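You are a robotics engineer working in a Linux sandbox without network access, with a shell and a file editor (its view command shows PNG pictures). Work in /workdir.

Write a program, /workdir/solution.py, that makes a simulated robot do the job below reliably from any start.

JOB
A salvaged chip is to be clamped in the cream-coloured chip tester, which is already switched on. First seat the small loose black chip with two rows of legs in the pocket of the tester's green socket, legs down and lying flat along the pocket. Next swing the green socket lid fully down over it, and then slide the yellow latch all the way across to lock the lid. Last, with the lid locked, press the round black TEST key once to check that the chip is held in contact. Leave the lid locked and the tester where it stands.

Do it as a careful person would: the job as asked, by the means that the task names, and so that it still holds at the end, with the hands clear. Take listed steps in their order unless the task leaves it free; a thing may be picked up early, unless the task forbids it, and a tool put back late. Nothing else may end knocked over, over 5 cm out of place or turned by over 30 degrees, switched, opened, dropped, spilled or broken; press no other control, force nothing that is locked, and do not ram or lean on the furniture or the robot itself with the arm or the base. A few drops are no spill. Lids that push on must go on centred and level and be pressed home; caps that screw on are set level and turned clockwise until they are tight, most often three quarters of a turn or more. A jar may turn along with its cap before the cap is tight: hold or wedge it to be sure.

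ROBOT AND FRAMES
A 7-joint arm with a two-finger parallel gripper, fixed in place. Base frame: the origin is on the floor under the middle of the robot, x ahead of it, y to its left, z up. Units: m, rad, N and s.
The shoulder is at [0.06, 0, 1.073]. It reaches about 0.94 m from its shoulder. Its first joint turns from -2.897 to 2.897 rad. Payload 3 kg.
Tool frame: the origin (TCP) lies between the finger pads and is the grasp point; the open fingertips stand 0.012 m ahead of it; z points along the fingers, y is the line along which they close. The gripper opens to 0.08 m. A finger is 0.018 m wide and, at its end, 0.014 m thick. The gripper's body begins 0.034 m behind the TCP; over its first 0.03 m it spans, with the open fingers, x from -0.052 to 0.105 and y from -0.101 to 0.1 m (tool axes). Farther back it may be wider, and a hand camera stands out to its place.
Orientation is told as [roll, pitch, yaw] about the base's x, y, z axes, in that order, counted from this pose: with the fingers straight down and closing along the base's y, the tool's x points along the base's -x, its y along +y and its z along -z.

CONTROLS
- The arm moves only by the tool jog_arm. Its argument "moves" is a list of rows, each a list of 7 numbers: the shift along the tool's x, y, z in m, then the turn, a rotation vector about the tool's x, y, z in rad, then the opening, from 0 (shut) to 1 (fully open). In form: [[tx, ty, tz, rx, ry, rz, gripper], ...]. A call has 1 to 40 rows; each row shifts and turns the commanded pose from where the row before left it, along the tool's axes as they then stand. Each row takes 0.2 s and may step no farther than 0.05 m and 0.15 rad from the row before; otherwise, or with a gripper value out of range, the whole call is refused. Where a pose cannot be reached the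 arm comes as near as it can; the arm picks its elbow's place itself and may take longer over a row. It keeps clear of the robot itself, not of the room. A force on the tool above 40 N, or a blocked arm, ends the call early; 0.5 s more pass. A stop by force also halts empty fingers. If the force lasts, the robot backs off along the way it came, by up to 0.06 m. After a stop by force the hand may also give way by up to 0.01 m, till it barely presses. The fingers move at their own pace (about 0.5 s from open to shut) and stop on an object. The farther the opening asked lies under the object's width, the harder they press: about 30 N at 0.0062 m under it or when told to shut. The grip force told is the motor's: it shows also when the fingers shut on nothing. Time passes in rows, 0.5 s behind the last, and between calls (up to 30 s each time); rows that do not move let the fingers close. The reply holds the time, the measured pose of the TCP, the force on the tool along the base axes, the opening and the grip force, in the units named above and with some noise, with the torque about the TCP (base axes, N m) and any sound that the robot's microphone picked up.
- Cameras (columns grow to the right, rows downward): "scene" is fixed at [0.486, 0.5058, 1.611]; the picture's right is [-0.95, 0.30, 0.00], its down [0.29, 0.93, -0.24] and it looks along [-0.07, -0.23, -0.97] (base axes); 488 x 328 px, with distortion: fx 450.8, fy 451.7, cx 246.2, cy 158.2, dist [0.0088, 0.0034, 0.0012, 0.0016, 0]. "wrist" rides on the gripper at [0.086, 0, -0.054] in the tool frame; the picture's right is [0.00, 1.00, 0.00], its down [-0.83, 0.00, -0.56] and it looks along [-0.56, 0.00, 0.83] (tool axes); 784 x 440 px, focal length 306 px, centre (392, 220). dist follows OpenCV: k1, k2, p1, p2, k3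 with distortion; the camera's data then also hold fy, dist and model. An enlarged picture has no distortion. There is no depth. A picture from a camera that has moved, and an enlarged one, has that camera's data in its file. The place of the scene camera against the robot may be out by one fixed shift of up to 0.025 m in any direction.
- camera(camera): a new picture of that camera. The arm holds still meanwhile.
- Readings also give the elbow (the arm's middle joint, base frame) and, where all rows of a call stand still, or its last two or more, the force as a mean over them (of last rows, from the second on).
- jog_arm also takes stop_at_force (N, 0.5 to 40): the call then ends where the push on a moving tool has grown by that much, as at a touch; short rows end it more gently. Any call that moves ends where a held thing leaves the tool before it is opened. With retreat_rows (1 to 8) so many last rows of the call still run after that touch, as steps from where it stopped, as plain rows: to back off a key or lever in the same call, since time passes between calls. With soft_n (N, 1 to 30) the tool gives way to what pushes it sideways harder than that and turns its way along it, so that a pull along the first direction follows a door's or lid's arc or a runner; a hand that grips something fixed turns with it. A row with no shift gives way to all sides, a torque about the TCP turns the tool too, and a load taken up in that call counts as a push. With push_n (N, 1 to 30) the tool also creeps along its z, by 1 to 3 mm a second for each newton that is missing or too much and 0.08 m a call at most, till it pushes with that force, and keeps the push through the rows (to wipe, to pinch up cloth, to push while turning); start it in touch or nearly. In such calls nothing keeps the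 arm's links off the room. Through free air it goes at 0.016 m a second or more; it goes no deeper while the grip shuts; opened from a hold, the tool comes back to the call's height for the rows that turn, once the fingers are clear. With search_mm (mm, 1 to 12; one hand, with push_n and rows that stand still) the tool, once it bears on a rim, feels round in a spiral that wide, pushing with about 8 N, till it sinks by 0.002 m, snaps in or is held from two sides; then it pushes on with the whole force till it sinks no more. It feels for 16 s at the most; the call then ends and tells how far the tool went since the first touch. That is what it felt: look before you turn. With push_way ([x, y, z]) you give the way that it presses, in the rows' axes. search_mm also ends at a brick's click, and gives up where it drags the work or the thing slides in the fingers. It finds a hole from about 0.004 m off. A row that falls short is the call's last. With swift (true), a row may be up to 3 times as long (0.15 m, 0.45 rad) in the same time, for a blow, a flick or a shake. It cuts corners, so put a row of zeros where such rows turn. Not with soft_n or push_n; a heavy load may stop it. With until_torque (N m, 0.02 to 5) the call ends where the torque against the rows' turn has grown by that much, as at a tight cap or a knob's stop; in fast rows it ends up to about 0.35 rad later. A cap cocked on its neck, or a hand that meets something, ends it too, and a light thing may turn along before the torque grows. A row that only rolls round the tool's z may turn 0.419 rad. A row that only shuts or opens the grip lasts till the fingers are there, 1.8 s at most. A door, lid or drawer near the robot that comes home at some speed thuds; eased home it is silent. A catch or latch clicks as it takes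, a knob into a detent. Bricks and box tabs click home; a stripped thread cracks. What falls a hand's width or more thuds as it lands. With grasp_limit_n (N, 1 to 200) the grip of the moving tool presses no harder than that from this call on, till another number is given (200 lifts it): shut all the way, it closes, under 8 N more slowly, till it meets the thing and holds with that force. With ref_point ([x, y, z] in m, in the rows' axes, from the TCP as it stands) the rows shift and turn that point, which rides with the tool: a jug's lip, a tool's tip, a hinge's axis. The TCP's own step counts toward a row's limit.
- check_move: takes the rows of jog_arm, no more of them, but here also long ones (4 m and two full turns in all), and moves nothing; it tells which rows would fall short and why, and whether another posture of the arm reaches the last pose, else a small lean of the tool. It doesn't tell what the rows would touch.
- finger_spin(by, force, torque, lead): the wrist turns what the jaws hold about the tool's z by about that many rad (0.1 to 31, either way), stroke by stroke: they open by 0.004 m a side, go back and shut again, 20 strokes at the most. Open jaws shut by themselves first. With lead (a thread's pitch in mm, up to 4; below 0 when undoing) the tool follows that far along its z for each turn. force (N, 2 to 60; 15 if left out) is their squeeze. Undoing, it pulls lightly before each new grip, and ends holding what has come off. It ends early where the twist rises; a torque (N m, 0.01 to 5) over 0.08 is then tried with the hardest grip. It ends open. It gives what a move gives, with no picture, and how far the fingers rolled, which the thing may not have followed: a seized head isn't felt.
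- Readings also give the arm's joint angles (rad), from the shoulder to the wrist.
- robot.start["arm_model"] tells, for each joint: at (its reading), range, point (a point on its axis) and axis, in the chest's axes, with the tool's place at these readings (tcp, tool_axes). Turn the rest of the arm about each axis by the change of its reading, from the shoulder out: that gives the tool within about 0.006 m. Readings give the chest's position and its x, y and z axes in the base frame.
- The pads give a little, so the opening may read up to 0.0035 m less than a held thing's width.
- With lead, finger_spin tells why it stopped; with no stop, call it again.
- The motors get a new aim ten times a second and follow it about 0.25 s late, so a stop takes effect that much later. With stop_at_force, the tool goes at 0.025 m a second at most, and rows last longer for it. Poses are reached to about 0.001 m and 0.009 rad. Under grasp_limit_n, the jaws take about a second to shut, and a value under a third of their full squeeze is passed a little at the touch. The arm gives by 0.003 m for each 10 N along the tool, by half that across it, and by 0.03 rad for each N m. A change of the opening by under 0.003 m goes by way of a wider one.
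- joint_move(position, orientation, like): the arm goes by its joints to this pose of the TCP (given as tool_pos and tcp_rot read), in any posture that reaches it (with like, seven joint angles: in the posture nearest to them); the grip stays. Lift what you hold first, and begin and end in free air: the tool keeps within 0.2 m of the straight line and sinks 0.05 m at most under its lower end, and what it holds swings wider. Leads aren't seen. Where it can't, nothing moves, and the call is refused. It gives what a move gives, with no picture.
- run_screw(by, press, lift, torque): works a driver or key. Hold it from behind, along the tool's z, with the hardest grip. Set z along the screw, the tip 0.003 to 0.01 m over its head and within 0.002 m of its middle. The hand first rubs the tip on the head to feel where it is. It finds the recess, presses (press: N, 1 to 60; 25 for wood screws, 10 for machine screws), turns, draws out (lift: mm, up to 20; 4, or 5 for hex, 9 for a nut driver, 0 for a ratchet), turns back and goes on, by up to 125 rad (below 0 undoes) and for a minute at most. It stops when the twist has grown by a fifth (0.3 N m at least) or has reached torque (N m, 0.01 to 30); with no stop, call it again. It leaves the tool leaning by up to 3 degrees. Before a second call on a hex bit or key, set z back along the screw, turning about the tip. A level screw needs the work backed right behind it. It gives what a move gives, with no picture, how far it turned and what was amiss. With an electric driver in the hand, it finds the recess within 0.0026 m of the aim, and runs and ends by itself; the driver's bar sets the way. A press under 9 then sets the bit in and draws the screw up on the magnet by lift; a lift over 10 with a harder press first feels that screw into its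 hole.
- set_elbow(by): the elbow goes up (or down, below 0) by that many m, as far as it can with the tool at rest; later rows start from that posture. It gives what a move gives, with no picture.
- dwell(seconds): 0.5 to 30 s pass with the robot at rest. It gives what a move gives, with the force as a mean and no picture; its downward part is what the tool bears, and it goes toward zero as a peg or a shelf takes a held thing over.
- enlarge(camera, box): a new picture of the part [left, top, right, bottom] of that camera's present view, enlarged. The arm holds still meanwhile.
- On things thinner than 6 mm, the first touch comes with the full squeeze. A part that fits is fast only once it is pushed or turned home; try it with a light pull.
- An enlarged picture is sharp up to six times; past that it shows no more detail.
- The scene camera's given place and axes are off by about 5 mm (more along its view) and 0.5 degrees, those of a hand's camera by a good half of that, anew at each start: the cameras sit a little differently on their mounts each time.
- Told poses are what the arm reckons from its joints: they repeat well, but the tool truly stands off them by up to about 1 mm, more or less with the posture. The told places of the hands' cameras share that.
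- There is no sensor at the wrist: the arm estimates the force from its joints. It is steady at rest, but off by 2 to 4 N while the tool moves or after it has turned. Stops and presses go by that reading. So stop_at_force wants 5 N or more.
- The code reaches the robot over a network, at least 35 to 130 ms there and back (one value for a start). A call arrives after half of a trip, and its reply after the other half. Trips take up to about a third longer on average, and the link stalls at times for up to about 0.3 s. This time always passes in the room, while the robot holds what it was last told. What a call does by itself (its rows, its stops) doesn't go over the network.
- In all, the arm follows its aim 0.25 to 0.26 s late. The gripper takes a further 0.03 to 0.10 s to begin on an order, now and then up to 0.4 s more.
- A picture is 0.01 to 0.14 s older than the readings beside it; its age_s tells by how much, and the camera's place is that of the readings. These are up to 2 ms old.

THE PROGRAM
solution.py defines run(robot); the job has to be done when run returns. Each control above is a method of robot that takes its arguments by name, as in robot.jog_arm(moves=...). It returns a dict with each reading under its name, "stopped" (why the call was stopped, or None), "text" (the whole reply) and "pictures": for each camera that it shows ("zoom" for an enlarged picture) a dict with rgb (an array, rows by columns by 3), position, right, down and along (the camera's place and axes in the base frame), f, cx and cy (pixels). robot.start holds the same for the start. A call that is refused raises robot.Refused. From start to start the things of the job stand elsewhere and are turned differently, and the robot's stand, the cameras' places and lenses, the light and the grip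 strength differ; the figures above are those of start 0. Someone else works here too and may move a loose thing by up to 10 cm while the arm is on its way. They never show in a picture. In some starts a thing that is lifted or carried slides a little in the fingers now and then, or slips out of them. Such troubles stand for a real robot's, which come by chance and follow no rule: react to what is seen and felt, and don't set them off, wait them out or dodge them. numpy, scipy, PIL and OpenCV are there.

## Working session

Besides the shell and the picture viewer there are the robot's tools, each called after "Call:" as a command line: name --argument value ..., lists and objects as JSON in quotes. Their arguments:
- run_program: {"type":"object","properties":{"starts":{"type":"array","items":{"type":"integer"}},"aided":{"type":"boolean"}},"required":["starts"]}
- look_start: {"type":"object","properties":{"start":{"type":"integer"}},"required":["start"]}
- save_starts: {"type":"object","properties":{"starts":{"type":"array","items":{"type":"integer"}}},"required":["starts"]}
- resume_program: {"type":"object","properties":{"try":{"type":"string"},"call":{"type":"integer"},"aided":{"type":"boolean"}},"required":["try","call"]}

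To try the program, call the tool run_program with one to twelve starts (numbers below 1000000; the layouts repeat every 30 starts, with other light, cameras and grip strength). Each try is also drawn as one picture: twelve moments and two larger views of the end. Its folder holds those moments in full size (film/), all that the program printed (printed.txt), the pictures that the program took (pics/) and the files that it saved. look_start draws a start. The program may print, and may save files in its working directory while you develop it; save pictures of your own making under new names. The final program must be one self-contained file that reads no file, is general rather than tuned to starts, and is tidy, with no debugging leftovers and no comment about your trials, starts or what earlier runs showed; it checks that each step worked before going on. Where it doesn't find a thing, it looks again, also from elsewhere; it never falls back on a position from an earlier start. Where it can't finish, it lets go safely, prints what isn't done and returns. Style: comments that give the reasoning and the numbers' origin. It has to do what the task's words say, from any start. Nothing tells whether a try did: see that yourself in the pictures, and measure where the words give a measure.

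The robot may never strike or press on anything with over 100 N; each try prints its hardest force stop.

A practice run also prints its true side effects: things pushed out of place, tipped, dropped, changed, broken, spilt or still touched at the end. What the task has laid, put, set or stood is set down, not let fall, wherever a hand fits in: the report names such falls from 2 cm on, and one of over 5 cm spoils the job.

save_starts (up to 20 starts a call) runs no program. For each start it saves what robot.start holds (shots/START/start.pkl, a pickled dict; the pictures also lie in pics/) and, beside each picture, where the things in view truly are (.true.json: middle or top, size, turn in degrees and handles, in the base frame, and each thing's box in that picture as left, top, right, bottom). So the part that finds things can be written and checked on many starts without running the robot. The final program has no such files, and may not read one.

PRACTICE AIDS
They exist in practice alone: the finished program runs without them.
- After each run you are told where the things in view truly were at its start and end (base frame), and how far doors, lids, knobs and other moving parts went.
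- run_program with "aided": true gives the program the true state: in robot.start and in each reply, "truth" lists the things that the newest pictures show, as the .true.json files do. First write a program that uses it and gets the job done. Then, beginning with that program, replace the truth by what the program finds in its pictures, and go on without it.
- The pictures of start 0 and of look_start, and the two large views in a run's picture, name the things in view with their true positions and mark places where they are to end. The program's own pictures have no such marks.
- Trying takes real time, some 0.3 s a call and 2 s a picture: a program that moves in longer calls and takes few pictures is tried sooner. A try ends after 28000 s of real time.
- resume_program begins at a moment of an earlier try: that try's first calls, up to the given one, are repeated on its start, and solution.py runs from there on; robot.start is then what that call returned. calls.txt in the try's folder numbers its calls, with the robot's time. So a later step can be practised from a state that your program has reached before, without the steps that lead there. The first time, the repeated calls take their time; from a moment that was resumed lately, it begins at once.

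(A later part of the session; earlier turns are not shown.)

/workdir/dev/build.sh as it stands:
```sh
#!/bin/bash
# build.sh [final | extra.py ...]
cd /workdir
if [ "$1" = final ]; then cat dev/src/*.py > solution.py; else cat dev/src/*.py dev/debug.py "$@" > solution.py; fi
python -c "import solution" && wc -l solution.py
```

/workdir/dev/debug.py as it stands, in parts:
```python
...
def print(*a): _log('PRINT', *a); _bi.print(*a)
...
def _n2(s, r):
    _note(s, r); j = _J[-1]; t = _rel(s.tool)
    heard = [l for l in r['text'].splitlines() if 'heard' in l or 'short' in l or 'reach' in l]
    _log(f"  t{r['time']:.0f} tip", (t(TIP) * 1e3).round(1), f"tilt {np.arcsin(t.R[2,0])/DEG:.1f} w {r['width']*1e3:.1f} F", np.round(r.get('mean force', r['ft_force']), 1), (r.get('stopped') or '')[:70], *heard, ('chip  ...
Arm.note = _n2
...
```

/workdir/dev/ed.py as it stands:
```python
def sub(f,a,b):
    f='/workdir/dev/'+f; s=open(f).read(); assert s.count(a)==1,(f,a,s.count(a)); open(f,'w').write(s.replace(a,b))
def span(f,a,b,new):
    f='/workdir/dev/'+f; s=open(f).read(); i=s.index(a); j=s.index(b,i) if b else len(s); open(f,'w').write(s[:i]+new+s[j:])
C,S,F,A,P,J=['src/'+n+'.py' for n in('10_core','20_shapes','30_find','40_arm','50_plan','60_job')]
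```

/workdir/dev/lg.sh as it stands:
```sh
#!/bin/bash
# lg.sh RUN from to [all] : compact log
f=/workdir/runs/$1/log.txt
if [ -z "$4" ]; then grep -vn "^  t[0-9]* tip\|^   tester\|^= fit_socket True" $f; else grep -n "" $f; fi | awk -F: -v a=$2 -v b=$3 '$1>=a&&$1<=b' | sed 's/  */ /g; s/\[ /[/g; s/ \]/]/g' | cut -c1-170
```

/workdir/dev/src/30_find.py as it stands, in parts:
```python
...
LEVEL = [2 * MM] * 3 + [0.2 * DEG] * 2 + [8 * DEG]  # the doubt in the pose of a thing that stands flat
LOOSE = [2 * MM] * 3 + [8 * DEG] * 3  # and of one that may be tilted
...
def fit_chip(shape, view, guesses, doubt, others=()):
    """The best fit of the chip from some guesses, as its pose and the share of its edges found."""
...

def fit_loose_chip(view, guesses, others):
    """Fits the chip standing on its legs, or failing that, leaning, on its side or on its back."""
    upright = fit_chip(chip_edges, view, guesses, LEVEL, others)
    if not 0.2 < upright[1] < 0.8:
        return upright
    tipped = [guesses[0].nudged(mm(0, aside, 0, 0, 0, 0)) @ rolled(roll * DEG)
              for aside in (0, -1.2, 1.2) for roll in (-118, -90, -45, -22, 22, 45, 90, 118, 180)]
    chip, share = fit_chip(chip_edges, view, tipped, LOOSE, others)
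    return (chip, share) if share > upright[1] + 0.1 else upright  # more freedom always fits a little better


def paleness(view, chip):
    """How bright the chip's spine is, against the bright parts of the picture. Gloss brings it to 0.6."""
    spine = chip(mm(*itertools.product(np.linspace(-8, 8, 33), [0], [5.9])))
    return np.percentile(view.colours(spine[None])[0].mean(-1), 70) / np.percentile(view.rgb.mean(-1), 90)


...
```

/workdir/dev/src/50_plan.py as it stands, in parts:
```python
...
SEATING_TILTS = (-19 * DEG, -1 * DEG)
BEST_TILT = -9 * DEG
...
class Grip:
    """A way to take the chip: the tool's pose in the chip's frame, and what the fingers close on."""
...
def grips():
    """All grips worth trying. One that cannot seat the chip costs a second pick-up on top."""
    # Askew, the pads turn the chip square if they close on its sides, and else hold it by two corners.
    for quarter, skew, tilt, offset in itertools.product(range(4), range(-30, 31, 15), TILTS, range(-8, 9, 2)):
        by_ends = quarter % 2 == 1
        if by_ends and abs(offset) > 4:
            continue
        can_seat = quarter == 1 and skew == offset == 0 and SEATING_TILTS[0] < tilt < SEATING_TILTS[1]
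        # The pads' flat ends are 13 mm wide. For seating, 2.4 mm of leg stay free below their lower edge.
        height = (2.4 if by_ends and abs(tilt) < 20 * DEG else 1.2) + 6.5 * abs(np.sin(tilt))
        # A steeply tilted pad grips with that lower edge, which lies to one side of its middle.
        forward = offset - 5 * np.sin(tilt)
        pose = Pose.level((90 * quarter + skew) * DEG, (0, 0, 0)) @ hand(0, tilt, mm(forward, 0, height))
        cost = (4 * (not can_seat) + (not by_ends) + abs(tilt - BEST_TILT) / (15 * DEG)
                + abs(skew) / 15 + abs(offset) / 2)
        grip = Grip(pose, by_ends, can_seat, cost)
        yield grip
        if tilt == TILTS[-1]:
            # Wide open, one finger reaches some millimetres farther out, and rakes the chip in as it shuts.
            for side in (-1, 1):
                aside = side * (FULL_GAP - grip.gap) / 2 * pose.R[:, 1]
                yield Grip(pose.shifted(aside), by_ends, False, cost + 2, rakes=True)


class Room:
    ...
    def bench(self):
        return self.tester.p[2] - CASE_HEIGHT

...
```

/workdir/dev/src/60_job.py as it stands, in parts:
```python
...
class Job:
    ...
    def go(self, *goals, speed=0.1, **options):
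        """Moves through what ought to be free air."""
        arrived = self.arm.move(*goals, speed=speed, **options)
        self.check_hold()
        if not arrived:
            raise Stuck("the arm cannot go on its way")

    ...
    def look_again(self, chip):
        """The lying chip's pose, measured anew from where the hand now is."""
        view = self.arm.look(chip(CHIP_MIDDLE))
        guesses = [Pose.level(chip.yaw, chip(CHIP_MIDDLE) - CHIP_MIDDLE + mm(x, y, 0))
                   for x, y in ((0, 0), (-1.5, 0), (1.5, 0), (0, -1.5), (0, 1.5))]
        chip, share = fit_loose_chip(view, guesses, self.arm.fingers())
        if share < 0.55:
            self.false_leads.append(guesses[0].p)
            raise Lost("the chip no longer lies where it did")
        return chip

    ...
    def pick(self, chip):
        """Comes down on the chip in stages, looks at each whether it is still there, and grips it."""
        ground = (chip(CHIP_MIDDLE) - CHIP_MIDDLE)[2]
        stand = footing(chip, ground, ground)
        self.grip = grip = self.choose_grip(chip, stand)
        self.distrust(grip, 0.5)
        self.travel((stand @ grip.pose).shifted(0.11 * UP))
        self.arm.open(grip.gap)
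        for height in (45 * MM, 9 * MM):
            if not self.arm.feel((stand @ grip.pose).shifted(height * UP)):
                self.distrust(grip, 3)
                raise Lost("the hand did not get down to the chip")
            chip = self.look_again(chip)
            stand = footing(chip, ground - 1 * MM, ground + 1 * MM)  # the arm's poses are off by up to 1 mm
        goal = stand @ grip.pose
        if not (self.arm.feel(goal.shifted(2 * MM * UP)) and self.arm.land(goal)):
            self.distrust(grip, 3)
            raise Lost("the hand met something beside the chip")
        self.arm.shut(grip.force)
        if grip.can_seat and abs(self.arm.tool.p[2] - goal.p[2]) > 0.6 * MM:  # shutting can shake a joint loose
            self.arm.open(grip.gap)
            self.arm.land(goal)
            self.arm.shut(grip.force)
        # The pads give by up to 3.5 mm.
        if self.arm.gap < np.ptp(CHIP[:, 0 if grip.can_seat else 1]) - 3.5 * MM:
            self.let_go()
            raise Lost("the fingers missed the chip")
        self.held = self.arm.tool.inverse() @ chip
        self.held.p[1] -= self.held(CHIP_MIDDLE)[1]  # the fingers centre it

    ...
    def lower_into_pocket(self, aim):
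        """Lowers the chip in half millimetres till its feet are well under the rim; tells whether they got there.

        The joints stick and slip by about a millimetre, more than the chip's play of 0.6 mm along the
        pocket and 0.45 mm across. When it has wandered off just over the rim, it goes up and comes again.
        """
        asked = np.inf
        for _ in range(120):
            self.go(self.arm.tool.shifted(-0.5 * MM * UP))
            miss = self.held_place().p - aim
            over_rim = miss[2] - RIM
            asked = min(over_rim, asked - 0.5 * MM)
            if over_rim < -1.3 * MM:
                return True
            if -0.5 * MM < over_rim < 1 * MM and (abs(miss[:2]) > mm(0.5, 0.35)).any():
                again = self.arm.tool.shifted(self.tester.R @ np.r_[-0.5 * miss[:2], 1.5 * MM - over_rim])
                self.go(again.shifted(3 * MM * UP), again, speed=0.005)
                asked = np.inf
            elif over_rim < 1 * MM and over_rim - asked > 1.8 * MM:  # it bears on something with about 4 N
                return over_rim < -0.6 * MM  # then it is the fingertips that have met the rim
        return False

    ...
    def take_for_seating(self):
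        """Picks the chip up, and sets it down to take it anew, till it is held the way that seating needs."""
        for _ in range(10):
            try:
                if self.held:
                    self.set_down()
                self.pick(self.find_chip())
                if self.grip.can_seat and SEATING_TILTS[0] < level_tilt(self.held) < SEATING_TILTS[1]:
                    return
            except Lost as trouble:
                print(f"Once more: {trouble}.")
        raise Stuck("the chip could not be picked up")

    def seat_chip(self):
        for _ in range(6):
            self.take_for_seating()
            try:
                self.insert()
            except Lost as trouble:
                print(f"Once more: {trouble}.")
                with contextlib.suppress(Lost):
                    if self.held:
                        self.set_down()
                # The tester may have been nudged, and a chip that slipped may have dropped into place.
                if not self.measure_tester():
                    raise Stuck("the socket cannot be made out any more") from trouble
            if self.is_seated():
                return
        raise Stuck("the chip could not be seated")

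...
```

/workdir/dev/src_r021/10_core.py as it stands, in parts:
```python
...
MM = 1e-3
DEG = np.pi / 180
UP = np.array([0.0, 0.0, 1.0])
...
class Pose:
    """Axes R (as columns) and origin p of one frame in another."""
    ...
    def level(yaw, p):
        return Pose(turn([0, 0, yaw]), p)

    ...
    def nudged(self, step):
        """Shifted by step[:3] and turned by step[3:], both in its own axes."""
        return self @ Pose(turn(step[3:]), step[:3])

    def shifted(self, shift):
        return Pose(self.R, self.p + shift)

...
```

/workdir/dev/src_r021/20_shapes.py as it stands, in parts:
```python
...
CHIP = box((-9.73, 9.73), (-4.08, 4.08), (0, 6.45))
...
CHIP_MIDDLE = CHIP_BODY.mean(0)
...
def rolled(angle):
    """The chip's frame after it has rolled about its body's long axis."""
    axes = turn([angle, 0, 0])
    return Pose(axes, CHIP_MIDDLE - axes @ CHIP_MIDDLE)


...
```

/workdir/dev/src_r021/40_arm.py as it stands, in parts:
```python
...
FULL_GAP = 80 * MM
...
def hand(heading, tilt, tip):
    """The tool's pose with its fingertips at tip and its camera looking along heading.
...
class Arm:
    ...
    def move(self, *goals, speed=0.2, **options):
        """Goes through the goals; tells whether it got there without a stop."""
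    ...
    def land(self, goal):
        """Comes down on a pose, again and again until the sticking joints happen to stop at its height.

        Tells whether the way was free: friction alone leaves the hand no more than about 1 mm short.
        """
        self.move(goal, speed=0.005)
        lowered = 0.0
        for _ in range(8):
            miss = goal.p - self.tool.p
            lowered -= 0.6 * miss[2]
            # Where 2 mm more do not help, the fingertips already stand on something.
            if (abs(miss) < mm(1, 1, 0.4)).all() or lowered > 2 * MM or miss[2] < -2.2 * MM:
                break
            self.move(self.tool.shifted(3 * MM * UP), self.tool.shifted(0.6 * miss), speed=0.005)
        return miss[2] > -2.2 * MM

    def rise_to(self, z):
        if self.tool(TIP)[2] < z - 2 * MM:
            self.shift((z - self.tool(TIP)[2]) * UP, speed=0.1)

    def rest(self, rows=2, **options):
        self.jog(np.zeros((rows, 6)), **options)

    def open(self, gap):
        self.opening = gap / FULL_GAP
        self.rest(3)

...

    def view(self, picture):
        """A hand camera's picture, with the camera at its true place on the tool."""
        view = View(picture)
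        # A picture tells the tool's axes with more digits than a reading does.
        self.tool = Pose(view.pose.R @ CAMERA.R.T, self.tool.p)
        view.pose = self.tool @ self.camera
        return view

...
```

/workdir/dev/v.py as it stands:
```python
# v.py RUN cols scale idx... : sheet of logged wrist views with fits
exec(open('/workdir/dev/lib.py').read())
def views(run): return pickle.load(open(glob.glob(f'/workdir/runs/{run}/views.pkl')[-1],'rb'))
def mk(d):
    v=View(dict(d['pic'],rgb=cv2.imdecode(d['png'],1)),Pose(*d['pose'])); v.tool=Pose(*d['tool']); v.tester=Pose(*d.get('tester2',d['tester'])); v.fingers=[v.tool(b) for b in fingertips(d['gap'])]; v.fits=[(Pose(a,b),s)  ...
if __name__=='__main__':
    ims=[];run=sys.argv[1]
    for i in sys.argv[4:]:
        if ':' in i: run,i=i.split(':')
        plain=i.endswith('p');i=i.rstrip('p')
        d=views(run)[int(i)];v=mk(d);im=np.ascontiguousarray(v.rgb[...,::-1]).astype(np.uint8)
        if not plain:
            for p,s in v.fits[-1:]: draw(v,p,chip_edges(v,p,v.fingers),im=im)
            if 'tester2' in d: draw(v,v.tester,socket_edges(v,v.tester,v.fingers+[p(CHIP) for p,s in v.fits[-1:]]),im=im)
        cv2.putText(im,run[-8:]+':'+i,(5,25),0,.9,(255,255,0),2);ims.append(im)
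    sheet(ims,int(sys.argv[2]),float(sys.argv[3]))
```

```bash
cd /workdir && dev/lg.sh 022_start85 40 53 a; echo; dev/lg.sh 022_start85 77 93 a; echo; dev/lg.sh 022_start56 76 96 a; grep -n "passed its limit" runs/022_start56/calls.txt runs/022_start56/printed.txt | head -3; head -5 runs/022_start56/calls.txt
```

```text
40: t40 tip [-334.9 29.9 -19.6] tilt 45.0 w 80.0 F [1. -0.1 0.9] 
41: t41 tip [-334.7 29.8 -20.3] tilt 45.0 w 80.0 F [0.8 0.1 0.2] 
42:VIEW 5
43:= fit_chip ([-357.61 17.04 -34.28 -0. 0. 21.74], 1)
44:= look_again [-357.61 17.04 -34.28 -0. 0. 21.74]
45: t42 tip [-333.5 29.9 -26.] tilt 45.1 w 80.0 F [-1.5 -0.6 -1.7] 
46: t43 tip [-334.3 30.4 -28.1] tilt 45.0 w 80.0 F [-0.6 -0.6 2.2] 
47: t45 tip [-334.4 30.5 -28.2] tilt 45.0 w 80.0 F [-0.3 -2.7 1.6] 
48: t46 tip [-334.6 30. -28.1] tilt 44.9 w 56.6 F [-0.6 -2.2 1.8] stopped in row 1: the force on the tool passed its limit at 40 N (the 
49:> set_down
50:= free_spot [-233.36 1.19 -34. 0. 0. -23.26]
51:> carry
52: t48 tip [-334.3 30.1 15.9] tilt 45.2 w 0.0 F [-1.6 -0.4 0.6] chip [-332.91 26.64 9.65 0.34 0. 21.85]
53:PRINT Once more: the chip has slipped out of the fingers.

77:VIEW 9
78:= fit_chip ([-341.03 23.44 -34.5 -0. 0. 22.4], 1)
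79:= look_again [-341.03 23.44 -34.5 -0. 0. 22.4]
80: t78 tip [-317.4 37.2 -26.7] tilt 44.9 w 80.0 F [-1.1 -1.1 0.1] 
81: t80 tip [-317.5 37.1 -28.2] tilt 45.0 w 80.0 F [0. -0.3 1.9] 
82: t82 tip [-317.4 37. -28.2] tilt 45.0 w 80.0 F [0.8 1.3 1.3] 
83: t84 tip [-317.6 36.9 -28.2] tilt 44.9 w 80.0 F [0.1 0.8 0.4] stopped in row 8: the force on the tool passed its limit at 40 N (the 
84: t86 tip [-317.5 37.2 -28.2] tilt 44.9 w 80.0 F [1.1 0.3 1.] 
85: t88 tip [-317.6 37. -28.2] tilt 45.0 w 80.0 F [-1.4 0.4 1.3] 
86: t90 tip [-317.5 36.9 -28.2] tilt 45.0 w 80.0 F [0. -1.6 0.4] 
87: t92 tip [-317.6 36.6 -28.2] tilt 45.0 w 80.0 F [0.2 -0.3 1.1] 
88: t97 tip [-317.8 36.7 -28.2] tilt 45.0 w 18.3 F [-0. 0.4 3.1] 
89:> set_down
90:= free_spot [-241.68 -16.83 -34. 0. 0. -22.6]
91:> carry
92: t98 tip [-318. 36.9 14.6] tilt 45.0 w 18.3 F [0.6 1.8 -0.9] chip [-316.71 33.65 8.27 -0. 0.05 22.44]
93: t99 tip [-317.9 36.8 16.1] tilt 45.0 w 18.3 F [-0.9 0.3 -1.9] chip [-316.6 33.55 9.77 -0. 0. 22.4]

76: t68 tip [-0.5 0.9 4.7] tilt -6.0 w 18.5 F [0.4 0. 0.1] chip [-0.44 -0.26 2.13 -0.16 0.23 -0.04]
77: t69 tip [-0.2 0.9 4.4] tilt -6.0 w 18.5 F [0.5 0.8 1.4] chip [-0.21 -0.26 1.83 -0.16 0.12 -0.05]
78: t70 tip [-0.2 0.9 4.4] tilt -5.9 w 18.5 F [1. 0.9 1.7] chip [-0.21 -0.27 1.83 -0.22 0.12 -0.05]
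79:= lower_into_pocket True
80: t71 tip [-0.2 0.9 4.4] tilt -5.9 w 18.5 F [1. 1. 1.7] chip [-0.21 -0.27 1.83 -0.22 0.12 -0.05]
81:VIEW 7
82:= fit_chip ([-0.12 -0.32 1.89 0.2 -0.46 -0.7], 0.958)
83:= fit_socket True
84: tester [595.02 399.87 773.75 0. 0. -90.26]
85:= look_at_both None
86:> let_go
87: t72 tip [-0.3 0.7 4.2] tilt -5.9 w 32.6 F [0.3 1. 3.4] stopped in row 1: the force on the tool passed its limit at 40 N (the 
88: t74 tip [-0.8 1.1 29.3] tilt -6.0 w 26.7 F [-1.8 0.2 1.4] 
89: t75 tip [0.6 -10.1 30.2] tilt -8.8 w 26.7 F [-0.2 -0.4 1.] 
90: t76 tip [0.6 -10.1 30.1] tilt -8.8 w 26.7 F [-1.1 -1. 1.1] 
91:VIEW 8
92:= fit_chip ([0.17 -0.53 0.29 -1.08 -0.73 -0.62], 0.9052)
93:= fit_socket True
94: tester [595.12 399.64 773.53 0. 0. -90.18]
95:= is_seated True
96:PRINT Done: seat the chip.
1 0.8 s jog_arm
2 0.9 s camera
3 5.5 s enlarge
4 8.3 s jog_arm
5 9.3 s jog_arm
```

```bash
cd /workdir && dev/lg.sh 022_start31 153 162 a; echo; dev/lg.sh 022_start31 190 345 | grep "look_\|GRIP" | grep -v "> look" | cut -c1-110; echo; dev/lg.sh 022_start31 349 358 a; python dev/v.py 022_start31 4 0.4 $(grep -B3 "= look_for_chip" runs/022_start31/log.txt | grep VIEW | cut -d' ' -f2 | tail -5| head -4)
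```

```text
153: t174 tip [202.2 -29.1 -30.7] tilt -12.8 w 26.0 F [-1. 0.3 -0.2] 
154: t177 tip [202.1 -29.1 -30.6] tilt -12.8 w 18.5 F [-1.1 0.4 -0.1] 
155:> insert
156:> carry
157: t179 tip [202.3 -29.2 15.5] tilt -12.9 w 18.5 F [0.4 -0.3 1.9] chip [201.77 -28.46 11.93 0.1 0.01 -143.76]
158: t179 tip [202.1 -29.2 16.6] tilt -12.8 w 18.5 F [1. 0.2 1.4] chip [201.55 -28.43 13.03 -0.02 0.01 -143.76]
159: t180 tip [202.7 -28.9 16.] tilt 0.0 w 18.5 F [0.1 -1. -0.9] chip [201.69 -27.52 12.72 -12.79 0.28 -144.22]
160: t184 tip [114. -32.8 15.4] tilt -0.4 w 0.0 F [0. 0.7 -0.3] stopped in row 14: the held thing left the tool; the commanded pose is chip [115.5 -32.12 12.11 -12.39 0.4
161: t186 tip [115.4 -32. 15.7] tilt -0.4 w 0.0 F [1.3 -0.9 -0.1] chip [116.91 -31.32 12.41 -12.39 0.4 115.27]
162:PRINT Once more: the chip has slipped out of the fingers.

192:= look_for_chip [154.93 -10.23 -24.79 174.33 5.28 134.48]
194:GRIP (Grip ends=True seat=True tilt=-17 tip=[0. 1.46 4.3] cost=29.6, 29.59) [155.55 -10.21 -34. 0. 0. 134.
203:= look_again [155.38 -10.57 -35.87 0. -0. 136.09]
209:= look_again [156.76 -9.31 -27.15 -178.17 0.18 136.4]
237:= look_for_chip [169.2 -36.81 -29.35 90.27 -0.15 96.62]
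239:GRIP (Grip ends=True seat=True tilt=-17 tip=[0. 1.46 4.3] cost=13.3, 13.29) [173.8 -36.28 -34. 0. 0. 96.62
248:= look_again [178.54 -36.28 -27.14 -122.28 -2.79 93.35]
254:= look_again [178.49 -36.33 -26.75 -127.26 -2.27 91.14]
282:= look_for_chip [169.32 -35.11 -29.37 90.06 -0.15 89.46]
284:GRIP (Grip ends=True seat=True tilt=-17 tip=[0. 1.46 4.3] cost=13.7, 13.75) [173.94 -35.16 -34. 0. 0. 89.4
293:= look_again [178.73 -35.75 -27.25 -121.57 -2.35 86.75]
299:= look_again [170.06 -35.47 -29.59 93.26 0.03 89.6]
327:= look_for_chip [196.37 -34.51 -34. 0.08 -0.03 89.61]
329:GRIP (Grip ends=True seat=True tilt=-5 tip=[0. 0.44 2.97] cost=0.3, 0.2667) [196.37 -34.51 -34. 0. 0. 89.6
337:= look_again [196.87 -35.04 -33.62 -0.08 0. 89.61]
342:= look_again [197.14 -34.94 -33.93 -0.06 0.01 89.56]

349: t390 tip [196.8 -35.1 -30.8] tilt -5.4 w 26.3 F [-1.1 -0.6 -0.1] 
350: t394 tip [196.8 -34.6 -30.6] tilt -5.1 w 18.5 F [-0.4 0.6 0.4] 
351:> insert
352:> carry
353: t395 tip [196.9 -35.2 15.2] tilt -5.1 w 18.5 F [-1.2 0.9 -0.5] chip [197.24 -35.21 11.87 -0.06 0.13 89.57]
354: t396 tip [196.9 -35.1 15.9] tilt -5.1 w 18.5 F [-1.1 0.3 -0.1] chip [197.24 -35.08 12.58 -0.06 0.01 89.56]
355: t397 tip [196.7 -34.2 16.7] tilt 0.1 w 18.5 F [0.1 0.2 -1.1] chip [197.34 -34.25 13.37 -5.28 0.6 89.33]
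356: t399 tip [111.6 -36.1 16.4] tilt -0.2 w 0.0 F [0.2 -0.5 1.3] stopped in row 7: the held thing left the tool; the commanded pose is chip [112.03 -36.55 13.07 -4.93 0.
357: t400 tip [112.9 -35.8 16.5] tilt -0.1 w 0.0 F [0.9 -1.5 1.8] chip [113.28 -36.25 13.17 -5.05 0.6 47.62]
358:PRINT Once more: the chip has slipped out of the fingers.
```

View /workdir/dev/m.png

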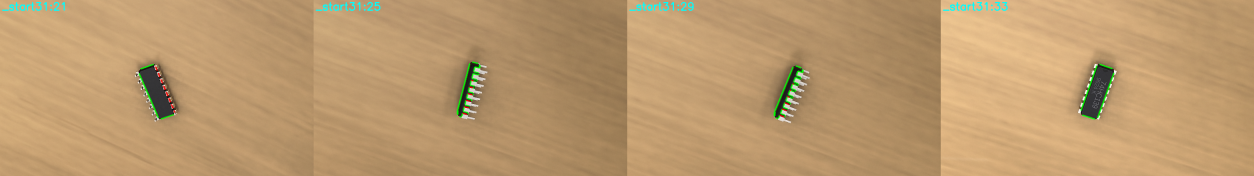

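```bash
cd /workdir; dev/lg.sh 022_start31 186 300 | grep "VIEW\|fit_chip" | cut -c1-110 | tr '\n' ' ' | sed 's/VIEW/\nV/g; s/= fit_chip//g'; python dev/v.py 022_start31 3 0.55 21p 22 23 26 27 31
```

```text
187:
V 20 189:
V 21 190: ([155.64 -9.24 -36.92 -0. 0.01 135.96], 0.6961) 191: ([154.92 -10.31 -24.56 174.33 5.28 134.48], 1) 200:
V 22 201: ([155.38 -10.57 -35.87 0. -0. 136.09], 0.6026) 202: ([152.12 -13.56 -26.6 135.92 9.06 147.12], 0.6345) 206:
V 23 207: ([156.49 -9.59 -36.56 0.01 0.02 136.29], 0.6543) 208: ([156.76 -9.31 -27.15 -178.17 0.18 136.4], 0.9144) 232:
V 24 234:
V 25 235: ([175.12 -36.39 -34.09 0. -0. 81.5], 0.3) 236: ([169.16 -36.72 -29.71 90.27 -0.15 96.62], 0.8757) 245:
V 26 246: ([175.1 -36.33 -34.04 -0. -0.01 96.71], 0.4551) 247: ([178.54 -36.28 -27.14 -122.28 -2.79 93.35], 0.9048) 251:
V 27 252: ([175.04 -36.25 -33.27 0. 0.05 97.19], 0.4815) 253: ([178.49 -36.33 -26.75 -127.26 -2.27 91.14], 0.9868) 277:
V 28 279:
V 29 280: ([175.15 -35.29 -34.55 -0. 0. 73.73], 0.3099) 281: ([169.25 -34.95 -29.96 90.06 -0.15 89.46], 0.9053) 290:
V 30 291: ([174.91 -35.44 -34.43 -0.01 -0.01 89.43], 0.4241) 292: ([178.73 -35.75 -27.25 -121.57 -2.35 86.75], 0.9238) 296:
V 31 297: ([176.28 -35.42 -33.73 0.01 0.07 90.08], 0.4012) 298: ([170.06 -35.47 -29.59 93.26 0.03 89.6], 1) 
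```

View /workdir/dev/m.png

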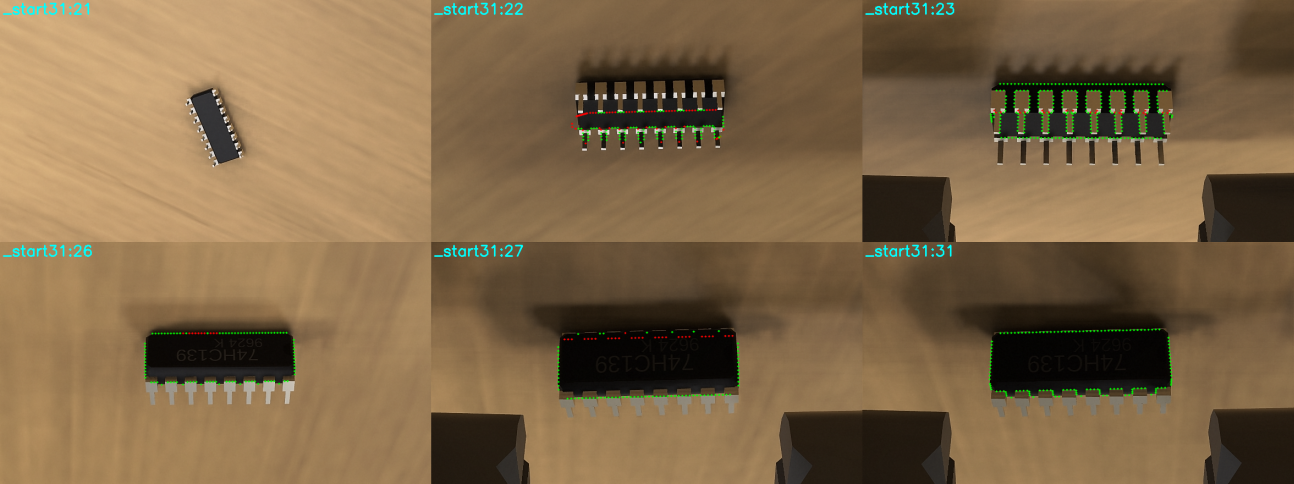

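```bash
cd /workdir && dev/lg.sh 022_start44 31 33 a;  dev/lg.sh 022_start44 45 55 a; dev/lg.sh 022_start44 68 70 a; dev/lg.sh 022_start44 82 96 a;  python dev/v.py 022_start44 3 0.55 2p 5p 9p
```

```text
31:= look_for_chip [-207.94 118.72 -34. 0.05 0.08 161.12]
32:> pick
33:GRIP (Grip ends=True seat=False tilt=45 tip=[1.77 -3.06 5.8] cost=9.6, 14.03) [-207.94 118.72 -34. 0. 0. 161.12] 0.7011
45:= fit_chip ([-208.48 119.3 -33.89 0.07 0.01 160.97], 1)
46:= look_again [-208.48 119.3 -33.89 0.07 0.01 160.97]
47: t45 tip [-209.9 122.6 -26.7] tilt 45.3 w 28.1 F [-1.8 1.5 -0.6] 
48: t46 tip [-207.9 123.7 -27.2] tilt 45.0 w 28.1 F [-2.4 0.1 1.1] 
49: t48 tip [-209. 122.6 -27.] tilt 45.1 w 27.8 F [0.5 -1.9 1.3] 
50: t50 tip [-208.9 122.5 -27.] tilt 45.1 w 27.8 F [-2.5 -0.7 2.9] 
51: t53 tip [-209. 122.5 -27.1] tilt 45.1 w 27.8 F [-0.1 -0.5 6.3] 
52: t56 tip [-210.5 122.5 -27.4] tilt 45.4 w 0.0 F [-2.4 -1.7 6.3] 
53:> let_go
54: t58 tip [-210.4 122.3 -27.3] tilt 45.3 w 8.1 F [-2.2 0.4 0.] 
55: t60 tip [-209.5 122.8 -5.6] tilt 45.3 w 8.1 F [-1.5 0.2 0.8] 
68:= look_for_chip [-212.37 139.7 -33.98 -5.22 0.85 71.21]
69:> pick
70:GRIP (Grip ends=False seat=False tilt=45 tip=[10.8 -26.65 5.8] cost=11.6, 20.39) [-212.75 139.9 -34. 0. 0. 71.21] 0.7127
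82:= fit_chip ([-213.77 140.88 -33.7 0. -0. 70.93], 0.9589)
83:= look_again [-213.77 140.88 -33.7 0. -0. 70.93]
84: t92 tip [-185.6 141.9 -25.3] tilt 44.9 w 79.8 F [0. 0.6 0.9] 
85: t93 tip [-185. 143.4 -27.2] tilt 44.9 w 79.6 F [0.3 -4.5 6.3] 
86: t96 tip [-184.1 142.9 -27.3] tilt 45.2 w 79.8 F [-1.5 3. 2.2] 
87: t98 tip [-185.3 142.6 -27.3] tilt 45.1 w 80.1 F [1.6 4.4 1.9] 
88: t100 tip [-185.5 142.1 -27.3] tilt 45.1 w 79.8 F [0.5 -1.8 2.8] 
89: t102 tip [-185.4 142.1 -27.3] tilt 45.1 w 79.8 F [-0.8 2.1 4.] 
90: t105 tip [-184.6 142.7 -27.5] tilt 45.2 w 79.8 F [1.2 1.7 4.5] 
91: t112 tip [-185.3 142.5 -27.1] tilt 45.3 w 7.3 F [-0.6 0.6 5.4] 
92:> set_down
93:= free_spot [-168. 50.45 -34. 0. 0. 70.93]
94:> carry
95: t114 tip [-183.4 142.7 12.1] tilt 45.2 w 7.3 F [0.3 0.3 0.1] chip [-183.64 139.12 5.53 -0.15 0.08 70.87]
96: t115 tip [-183.4 142.8 16.5] tilt 45.2 w 7.3 F [-0.7 1. -2.2] chip [-183.69 139.18 9.93 -0.22 0.06 70.78]
```

View /workdir/dev/m.png

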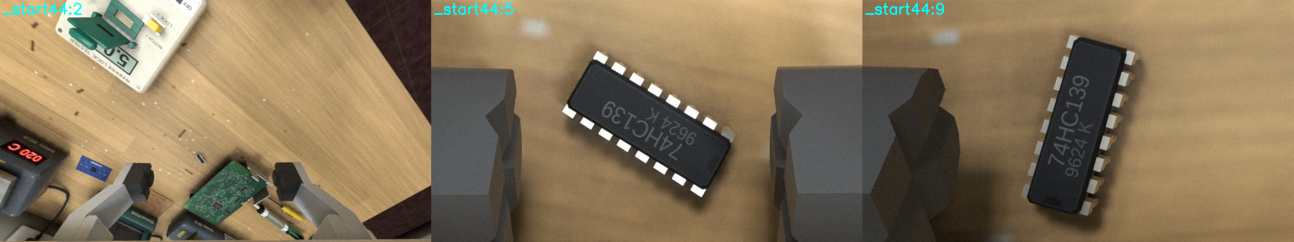

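```bash
cd /workdir && cat > dev/grips.py <<'E'
import glob,re,sys,numpy as np,collections
st=collections.defaultdict(list)
for f in sorted(sum([glob.glob(f'/workdir/runs/{p}*/log.txt') for p in sys.argv[1:]],[])):
    L=open(f).read().split('\n')
    for i,l in enumerate(L):
        m=re.match(r'GRIP \(Grip ends=(\w+) seat=(\w+) tilt=(-?\d+) tip=\[(.*?)\]',l)
        if not m: continue
        t=np.array(m[4].split(),float);a=np.degrees(np.arctan2(t[1],t[0]));sk=abs((a+45)%90-45);rake=np.hypot(*t[:2])>15
        res=None;w=None
        for k in L[i+1:]:
            if k.startswith('> let_go') or k.startswith('> lower'): res='ok' if w and w>3 else 'MISS';break
            if k.startswith('PRINT'): res=k[17:40];break
            mm=re.search(r' w ([\d.]+)',k)
            if mm: w=float(mm[1])
        if 'no longer' in (res or ''): continue
        st[('ends' if m[1]=='True' else 'side','rake' if rake else round(sk),'steep' if int(m[3])>20 else 'flat')].append((res,f.split('/')[-2],w,m[3]))
for k,v in sorted(st.items(),key=str): print(k,len(v),[x for x in v if x[0]!='ok' or len(v)<9])
E
python dev/grips.py 014 015 016 017 022
```

```text
('ends', 'rake', 'steep') 2 [('the chip has slipped ou', '022_start85', 0.0, '45'), ('ok', '022_start85', 18.3, '45')]
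('ends', 0, 'flat') 51 [('the chip has slipped ou', '022_start31', 0.0, '-13'), ('the chip has slipped ou', '022_start31', 0.0, '-5')]
('ends', 0, 'steep') 1 [('ok', '017_start18', 18.7, '25')]
('ends', 15, 'flat') 2 [('ok', '022_start31', 19.2, '-9'), ('ok', '022_start45', 18.7, '-9')]
('ends', 15, 'steep') 1 [('ok', '016_start2', 18.7, '25')]
('ends', 30, 'flat') 2 [('ok', '017_start23', 19.4, '-17'), ('ok', '017_start55', 19.4, '-21')]
('ends', 30, 'steep') 2 [('the hand met something ', '016_start14', 27.6, '45'), ('MISS', '022_start44', 0.0, '45')]
('side', 'rake', 'steep') 1 [('ok', '022_start44', 7.3, '45')]
('side', 0, 'flat') 11 [('MISS', '014_start5', 0.0, '-9'), ('MISS', '014_start5', 0.0, '-9'), ('MISS', '014_start5', 0.4, '-9'), ('MISS', '014_start5', 0.0, '-9'), ('MISS', '014_start5', 0.0, '-9'), ('MISS', '014_start5', 0.0, '-9'), ('MISS', '014_start5', 0.8, '-9')]
('side', 15, 'flat') 1 [('ok', '016_start20', 7.4, '-21')]
('side', 15, 'steep') 1 [('ok', '016_start14', 6.6, '25')]
('side', 45, 'flat') 1 [('ok', '014_start5', 6.6, '-9')]
('side', 45, 'steep') 5 [('ok', '014_start14', 19.6, '35'), ('ok', '014_start2', 6.6, '25'), ('most recent call last):', '014_start25', 29.1, '45'), ('the fingers met somethi', '015_start25', 29.1, '45'), ('MISS', '015_start25', 0.0, '45')]
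```

```bash
cd /workdir && cat > /tmp/e3.py <<'E'
exec(open('/workdir/dev/ed.py').read())
span(F,'def fit_loose_chip','def paleness','''def fit_loose_chip(view, guesses, others):
    """Fits the chip the way up that it is guessed to lie, or failing that, any other way up."""
    chip, share = fit_chip(chip_edges, view, guesses, LEVEL if guesses[0].slant < 3 * DEG else LOOSE, others)
    if not 0.2 < share < 0.85:
        return chip, share
    upright = Pose.level(guesses[0].yaw, guesses[0](CHIP_MIDDLE) - CHIP_MIDDLE)
    rolls = np.array([-118, -90, -45, -22, 0, 22, 45, 90, 118, 180]) * DEG  # on its side it rests at 90 or 118
    tipped = [upright.nudged(mm(0, aside, 0, 0, 0, 0)) @ rolled(roll) for aside in (0, -1.2, 1.2) for roll in rolls]
    tipped.append(chip @ rolled(np.pi))  # the body's outline is the same with top and bottom swapped
    other = fit_chip(chip_edges, view, tipped, LOOSE, others)
    return other if other[1] > share + 0.1 else (chip, share)  # more freedom always fits a little better


''')
sub(J,'''        guesses = [Pose.level(chip.yaw, chip(CHIP_MIDDLE) - CHIP_MIDDLE + mm(x, y, 0))
                   for x, y in ((0, 0), (-1.5, 0), (1.5, 0), (0, -1.5), (0, 1.5))]
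''','''        guesses = [chip.shifted(shift)
                   for shift in mm((0, 0, 0), (-1.5, 0, 0), (1.5, 0, 0), (0, -1.5, 0), (0, 1.5, 0), (0, 0, -2.5))]
''')
span(P,'''        if by_ends and abs(offset) > 4:''','''        grip = Grip(pose, by_ends, can_seat, cost)''','''        if by_ends and abs(offset) > 6:
            continue
        can_seat = quarter == 1 and skew == offset == 0 and SEATING_TILTS[0] < tilt < SEATING_TILTS[1]
        # A tilted pad, 17.6 mm wide, grips with its lower corner, which lies below and beside its middle.
        # For seating, 2.2 mm of leg stay free under that corner; else it only has to clear the bench.
        corner = 8.8 * np.sin(tilt)
        tip = mm(offset - corner, 0, (2.2 if by_ends and abs(tilt) < 20 * DEG else 1.2) + abs(corner))
        pose = Pose.level((90 * quarter + skew) * DEG, (0, 0, 0)) @ hand(0, tilt, tip)
        cost = (4 * (not can_seat) + (not by_ends) + abs(tilt - BEST_TILT) / (15 * DEG)
                + abs(skew) / 15 + 3 * (by_ends and abs(skew) > 20) + abs(offset) / 2)
''')
sub(P,'''    # Askew, the pads turn the chip square if they close on its sides, and else hold it by two corners.
''','''    # Askew, the pads turn the chip square. Near its diagonal they hold two corners, and it may spring out.
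''')
span(A,'''        self.move(goal, speed=0.005)
        lowered''','''    def rise_to''','''        self.move(goal, speed=0.005)
        lowered = 0.0
        for _ in range(8):
            miss = goal.p - self.tool.p
            lowered -= 0.6 * miss[2]
            if (abs(miss) < mm(1, 1, 0.4)).all():
                break
            if lowered > 2 * MM or miss[2] < -2.2 * MM:  # the fingertips stand on something: take the load off
                self.shift((lowered - 0.4 * miss[2]) * UP, speed=0.005)
                break
            self.move(self.tool.shifted(3 * MM * UP), self.tool.shifted(0.6 * miss), speed=0.005)
        return miss[2] > -2.2 * MM

''')
span(A,'''    def open(self, gap):''','''    def view(self''','''    def open(self, gap, rows=3, **options):
        self.opening = min(1.0, gap / FULL_GAP)
        self.rest(rows, **options)
        if self.stopped:  # a stop by force halts the fingers too
            self.rest(rows)

    def shut(self, force, gap=0.0):
        self.open(gap, 10, grasp_limit_n=force)

''')
sub(J,'''        # The pads give by up to 3.5 mm.
        if self.arm.gap < np.ptp(CHIP[:, 0 if grip.can_seat else 1]) - 3.5 * MM:
''','''        # The pads give by up to 3.5 mm, and the chip's diagonal is 21 mm.
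        if not np.ptp(CHIP[:, 0 if grip.can_seat else 1]) - 3.5 * MM < self.arm.gap < 22 * MM:
''')
sub(J,'''  # it bears on something with about 4 N
                return over_rim''','''  # it bears on something with about 4 N
                self.go(self.arm.tool.shifted(1.2 * MM * UP))  # which eases that, but does not yet lift it
                return over_rim''')
sub('debug.py',"(r.get('stopped') or '')[:70]","(r.get('stopped') or '')[:160]")
E
python /tmp/e3.py; python dev/t10.py | grep -v "seat True tilt -9 cost 0.0 0.0" | sed 's/  */ /g'; for s in 85 31 35 44 45 56; do grep -A5 "Done: lock" runs/022_start$s/log.txt | tail -3 | head -2| sed 's/  */ /g' | cut -c1-170; done
```

```text
0 head 90 tip [0. 0.8 3. ] ends True seat True tilt -5 cost 0.3 3.6 stretch 0.556 tw 1.2 way 1 0.1
1 head -90 tip [-0. -1.4 3.6] ends True seat False tilt -9 cost 4.0 4.3 stretch 0.436 tw -0.1 spot [ 81. -33.]>[131. -33.] 4 True way 0 0.3
2 head 75 tip [-1. -3.6 4.9] ends True seat False tilt 25 cost 7.3 10.2 stretch 0.713 tw -2.5 spot [-74. 134.]>[126. 109.] 4 True way 0 0.4
3 head -75 tip [ 0.4 -1.3 3.6] ends True seat False tilt -9 cost 5.0 5.0 stretch 0.564 tw 0.1 spot [-86. -85.]>[-111. -85.] 4 True way 2 0.3
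4 head 90 tip [0. 1.4 3.6] ends True seat True tilt -9 cost 0.0 6.8 stretch 0.686 tw 1.6 way 2 0.4
5 head -0 tip [1.4 0. 2.6] ends False seat False tilt -9 cost 5.0 5.0 stretch 0.695 tw -2.2 spot [-30. 102.]>[-30. 127.] 4 True way 2 0.3
6 head 90 tip [0. 0.8 3. ] ends True seat True tilt -5 cost 0.3 4.1 stretch 0.517 tw -1.9 way 1 0.1
7 head 90 tip [0. 0.8 3. ] ends True seat True tilt -5 cost 0.3 4.5 stretch 0.690 tw -2.3 way 2 0.2
8 head -90 tip [-0. -3.2 4.4] ends True seat False tilt -21 cost 4.8 4.8 stretch 0.699 tw 1.5 spot [-325. -63.]>[-250. -63.] 4 True way 2 0.3
9 head -90 tip [-0. -2. 4.2] ends True seat False tilt -13 cost 4.3 4.3 stretch 0.634 tw -2.2 spot [-117. -10.]>[-142. -10.] 4 True way 2 0.2
10 head 180 tip [-3.2 0. 4.4] ends False seat False tilt -21 cost 5.8 9.1 stretch 0.684 tw 0.6 spot [-217. 80.]>[-217. -26.] 4 True way 1 0.4
11 head 90 tip [0. 0.8 3. ] ends True seat True tilt -5 cost 0.3 1.1 stretch 0.700 tw -1.8 way 2 0.1
12 head 90 tip [0. 2.6 4.8] ends True seat True tilt -17 cost 0.5 2.5 stretch 0.707 tw 1.2 way 2 0.2
14 head 165 tip [-2.2 0.6 4.9] ends False seat False tilt 25 cost 11.3 15.8 stretch 0.717 tw -2.6 spot [-209. 120.]>[-173. -22.] 4 True way 2 0.5
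15 head -105 tip [-0.2 -0.7 3. ] ends True seat False tilt -5 cost 5.3 5.7 stretch 0.576 tw 2.6 spot [-91. -60.]>[-141. -35.] 4 True way 2 0.4
16 head -75 tip [ 0.8 -3. 4.4] ends True seat False tilt -21 cost 5.8 5.8 stretch 0.701 tw 1.5 spot [-388. 11.]>[-371. -42.] 4 True way 2 0.3
17 head 180 tip [-3.2 0. 4.4] ends False seat False tilt -21 cost 5.8 7.5 stretch 0.702 tw 0.2 spot [-141. 161.]>[-106. 126.] 4 True way 2 0.4
18 head -90 tip [0. 3.7 4.9] ends True seat False tilt 25 cost 6.3 7.0 stretch 0.705 tw -2.7 spot [-188. 79.]>[-163. 29.] 4 True way 2 0.3
19 head 90 tip [0. 0.8 3. ] ends True seat True tilt -5 cost 0.3 0.5 stretch 0.667 tw 0.0 way 2 0.1
20 head 75 tip [-1.3 -4.9 6.2] ends True seat False tilt 35 cost 7.9 9.1 stretch 0.706 tw -2.6 spot [-378. -43.]>[-278. -93.] 4 True way 1 0.4
21 head 90 tip [0. 2.6 4.8] ends True seat True tilt -17 cost 0.5 4.4 stretch 0.709 tw 0.2 way 2 0.2
22 head 90 tip [0. 1.4 3.6] ends True seat True tilt -9 cost 0.0 0.7 stretch 0.539 tw -0.8 way 1 0.1
23 head -150 tip [-2.7 -1.6 4.4] ends False seat False tilt -21 cost 7.8 7.8 stretch 0.700 tw 1.2 spot [-267. 16.]>[-217. -34.] 4 True way 1 0.3
24 head 90 tip [0. 0.8 3. ] ends True seat True tilt -5 cost 0.3 1.9 stretch 0.704 tw -2.1 way 2 0.1
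25 head -90 tip [26.8 4.2 7.4] ends True seat False tilt 45 cost 10.6 15.6 stretch 0.717 tw -1.9 spot [-359. 16.]>[-259. -34.] 4 True way 1 0.5
26 head 90 tip [0. 0.8 3. ] ends True seat True tilt -5 cost 0.3 0.8 stretch 0.654 tw 0.7 way 2 0.1
27 head -90 tip [-0. -2.6 4.8] ends True seat False tilt -17 cost 4.5 4.5 stretch 0.704 tw -0.2 spot [-129. 95.]>[-165. -11.] 4 True way 2 0.3
28 head 180 tip [ 2.3 -0. 3.5] ends False seat False tilt 15 cost 6.6 7.5 stretch 0.537 tw 1.5 spot [ -29. -107.]>[-129. -57.] 4 True way 2 0.5
 t226 tip [ 34.6 -57.5 5.8] tilt 0.1 w 0.0 F [-0.3 0.4 -0.6] 
 t231 tip [ 35.3 -56.9 10.2] tilt 0.1 w 0.0 F [-0.6 0.4 0.6] heard: click 
 t518 tip [ 34.8 -57. 6.5] tilt -0.2 w 0.0 F [ 0.2 -1.2 0.1] 
 t523 tip [ 34.4 -57.4 10.7] tilt 0.2 w 0.0 F [-0.6 0.2 1. ] heard: click 
 t191 tip [ 34.9 -56.7 6.1] tilt 0.1 w 0.0 F [ 0.2 -1. 0.4] 
 t196 tip [ 35.5 -57.8 10.4] tilt 0.1 w 0.0 F [ 0.9 0.4 -1.5] heard: click 
 t246 tip [ 34.5 -56.3 6.6] tilt 0.0 w 0.0 F [0.2 1.7 1.7] 
 t250 tip [ 35. -57.3 9.9] tilt 0.0 w 0.0 F [-1.5 -0.7 -0.6] heard: click 
 t174 tip [ 35. -57.1 6.8] tilt 0.3 w 0.0 F [-1.7 -2.2 -1.3] 
 t179 tip [ 35.6 -57. 9.6] tilt 0.3 w 0.0 F [1.6 1.2 0.5] heard: click 
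 t123 tip [ 35.1 -56.7 7.2] tilt 0.1 w 0.0 F [-0.7 -4.2 1.2] 
 t128 tip [ 35.2 -56.8 9.5] tilt 0.1 w 0.0 F [ 0. 1. -2.6] heard: click 
```

```bash
cd /workdir && python - <<'E'
exec(open('/workdir/dev/ed.py').read())
sub(J,'''        for _ in range(10):
            try:
                if self.held:''','''        for _ in range(14):
            try:
                if self.held:''')
sub(J,'''        for _ in range(6):
            self.take_for_seating()''','''        for _ in range(8):
            self.take_for_seating()''')
E
dev/build.sh
```

```text
1452 solution.py
```

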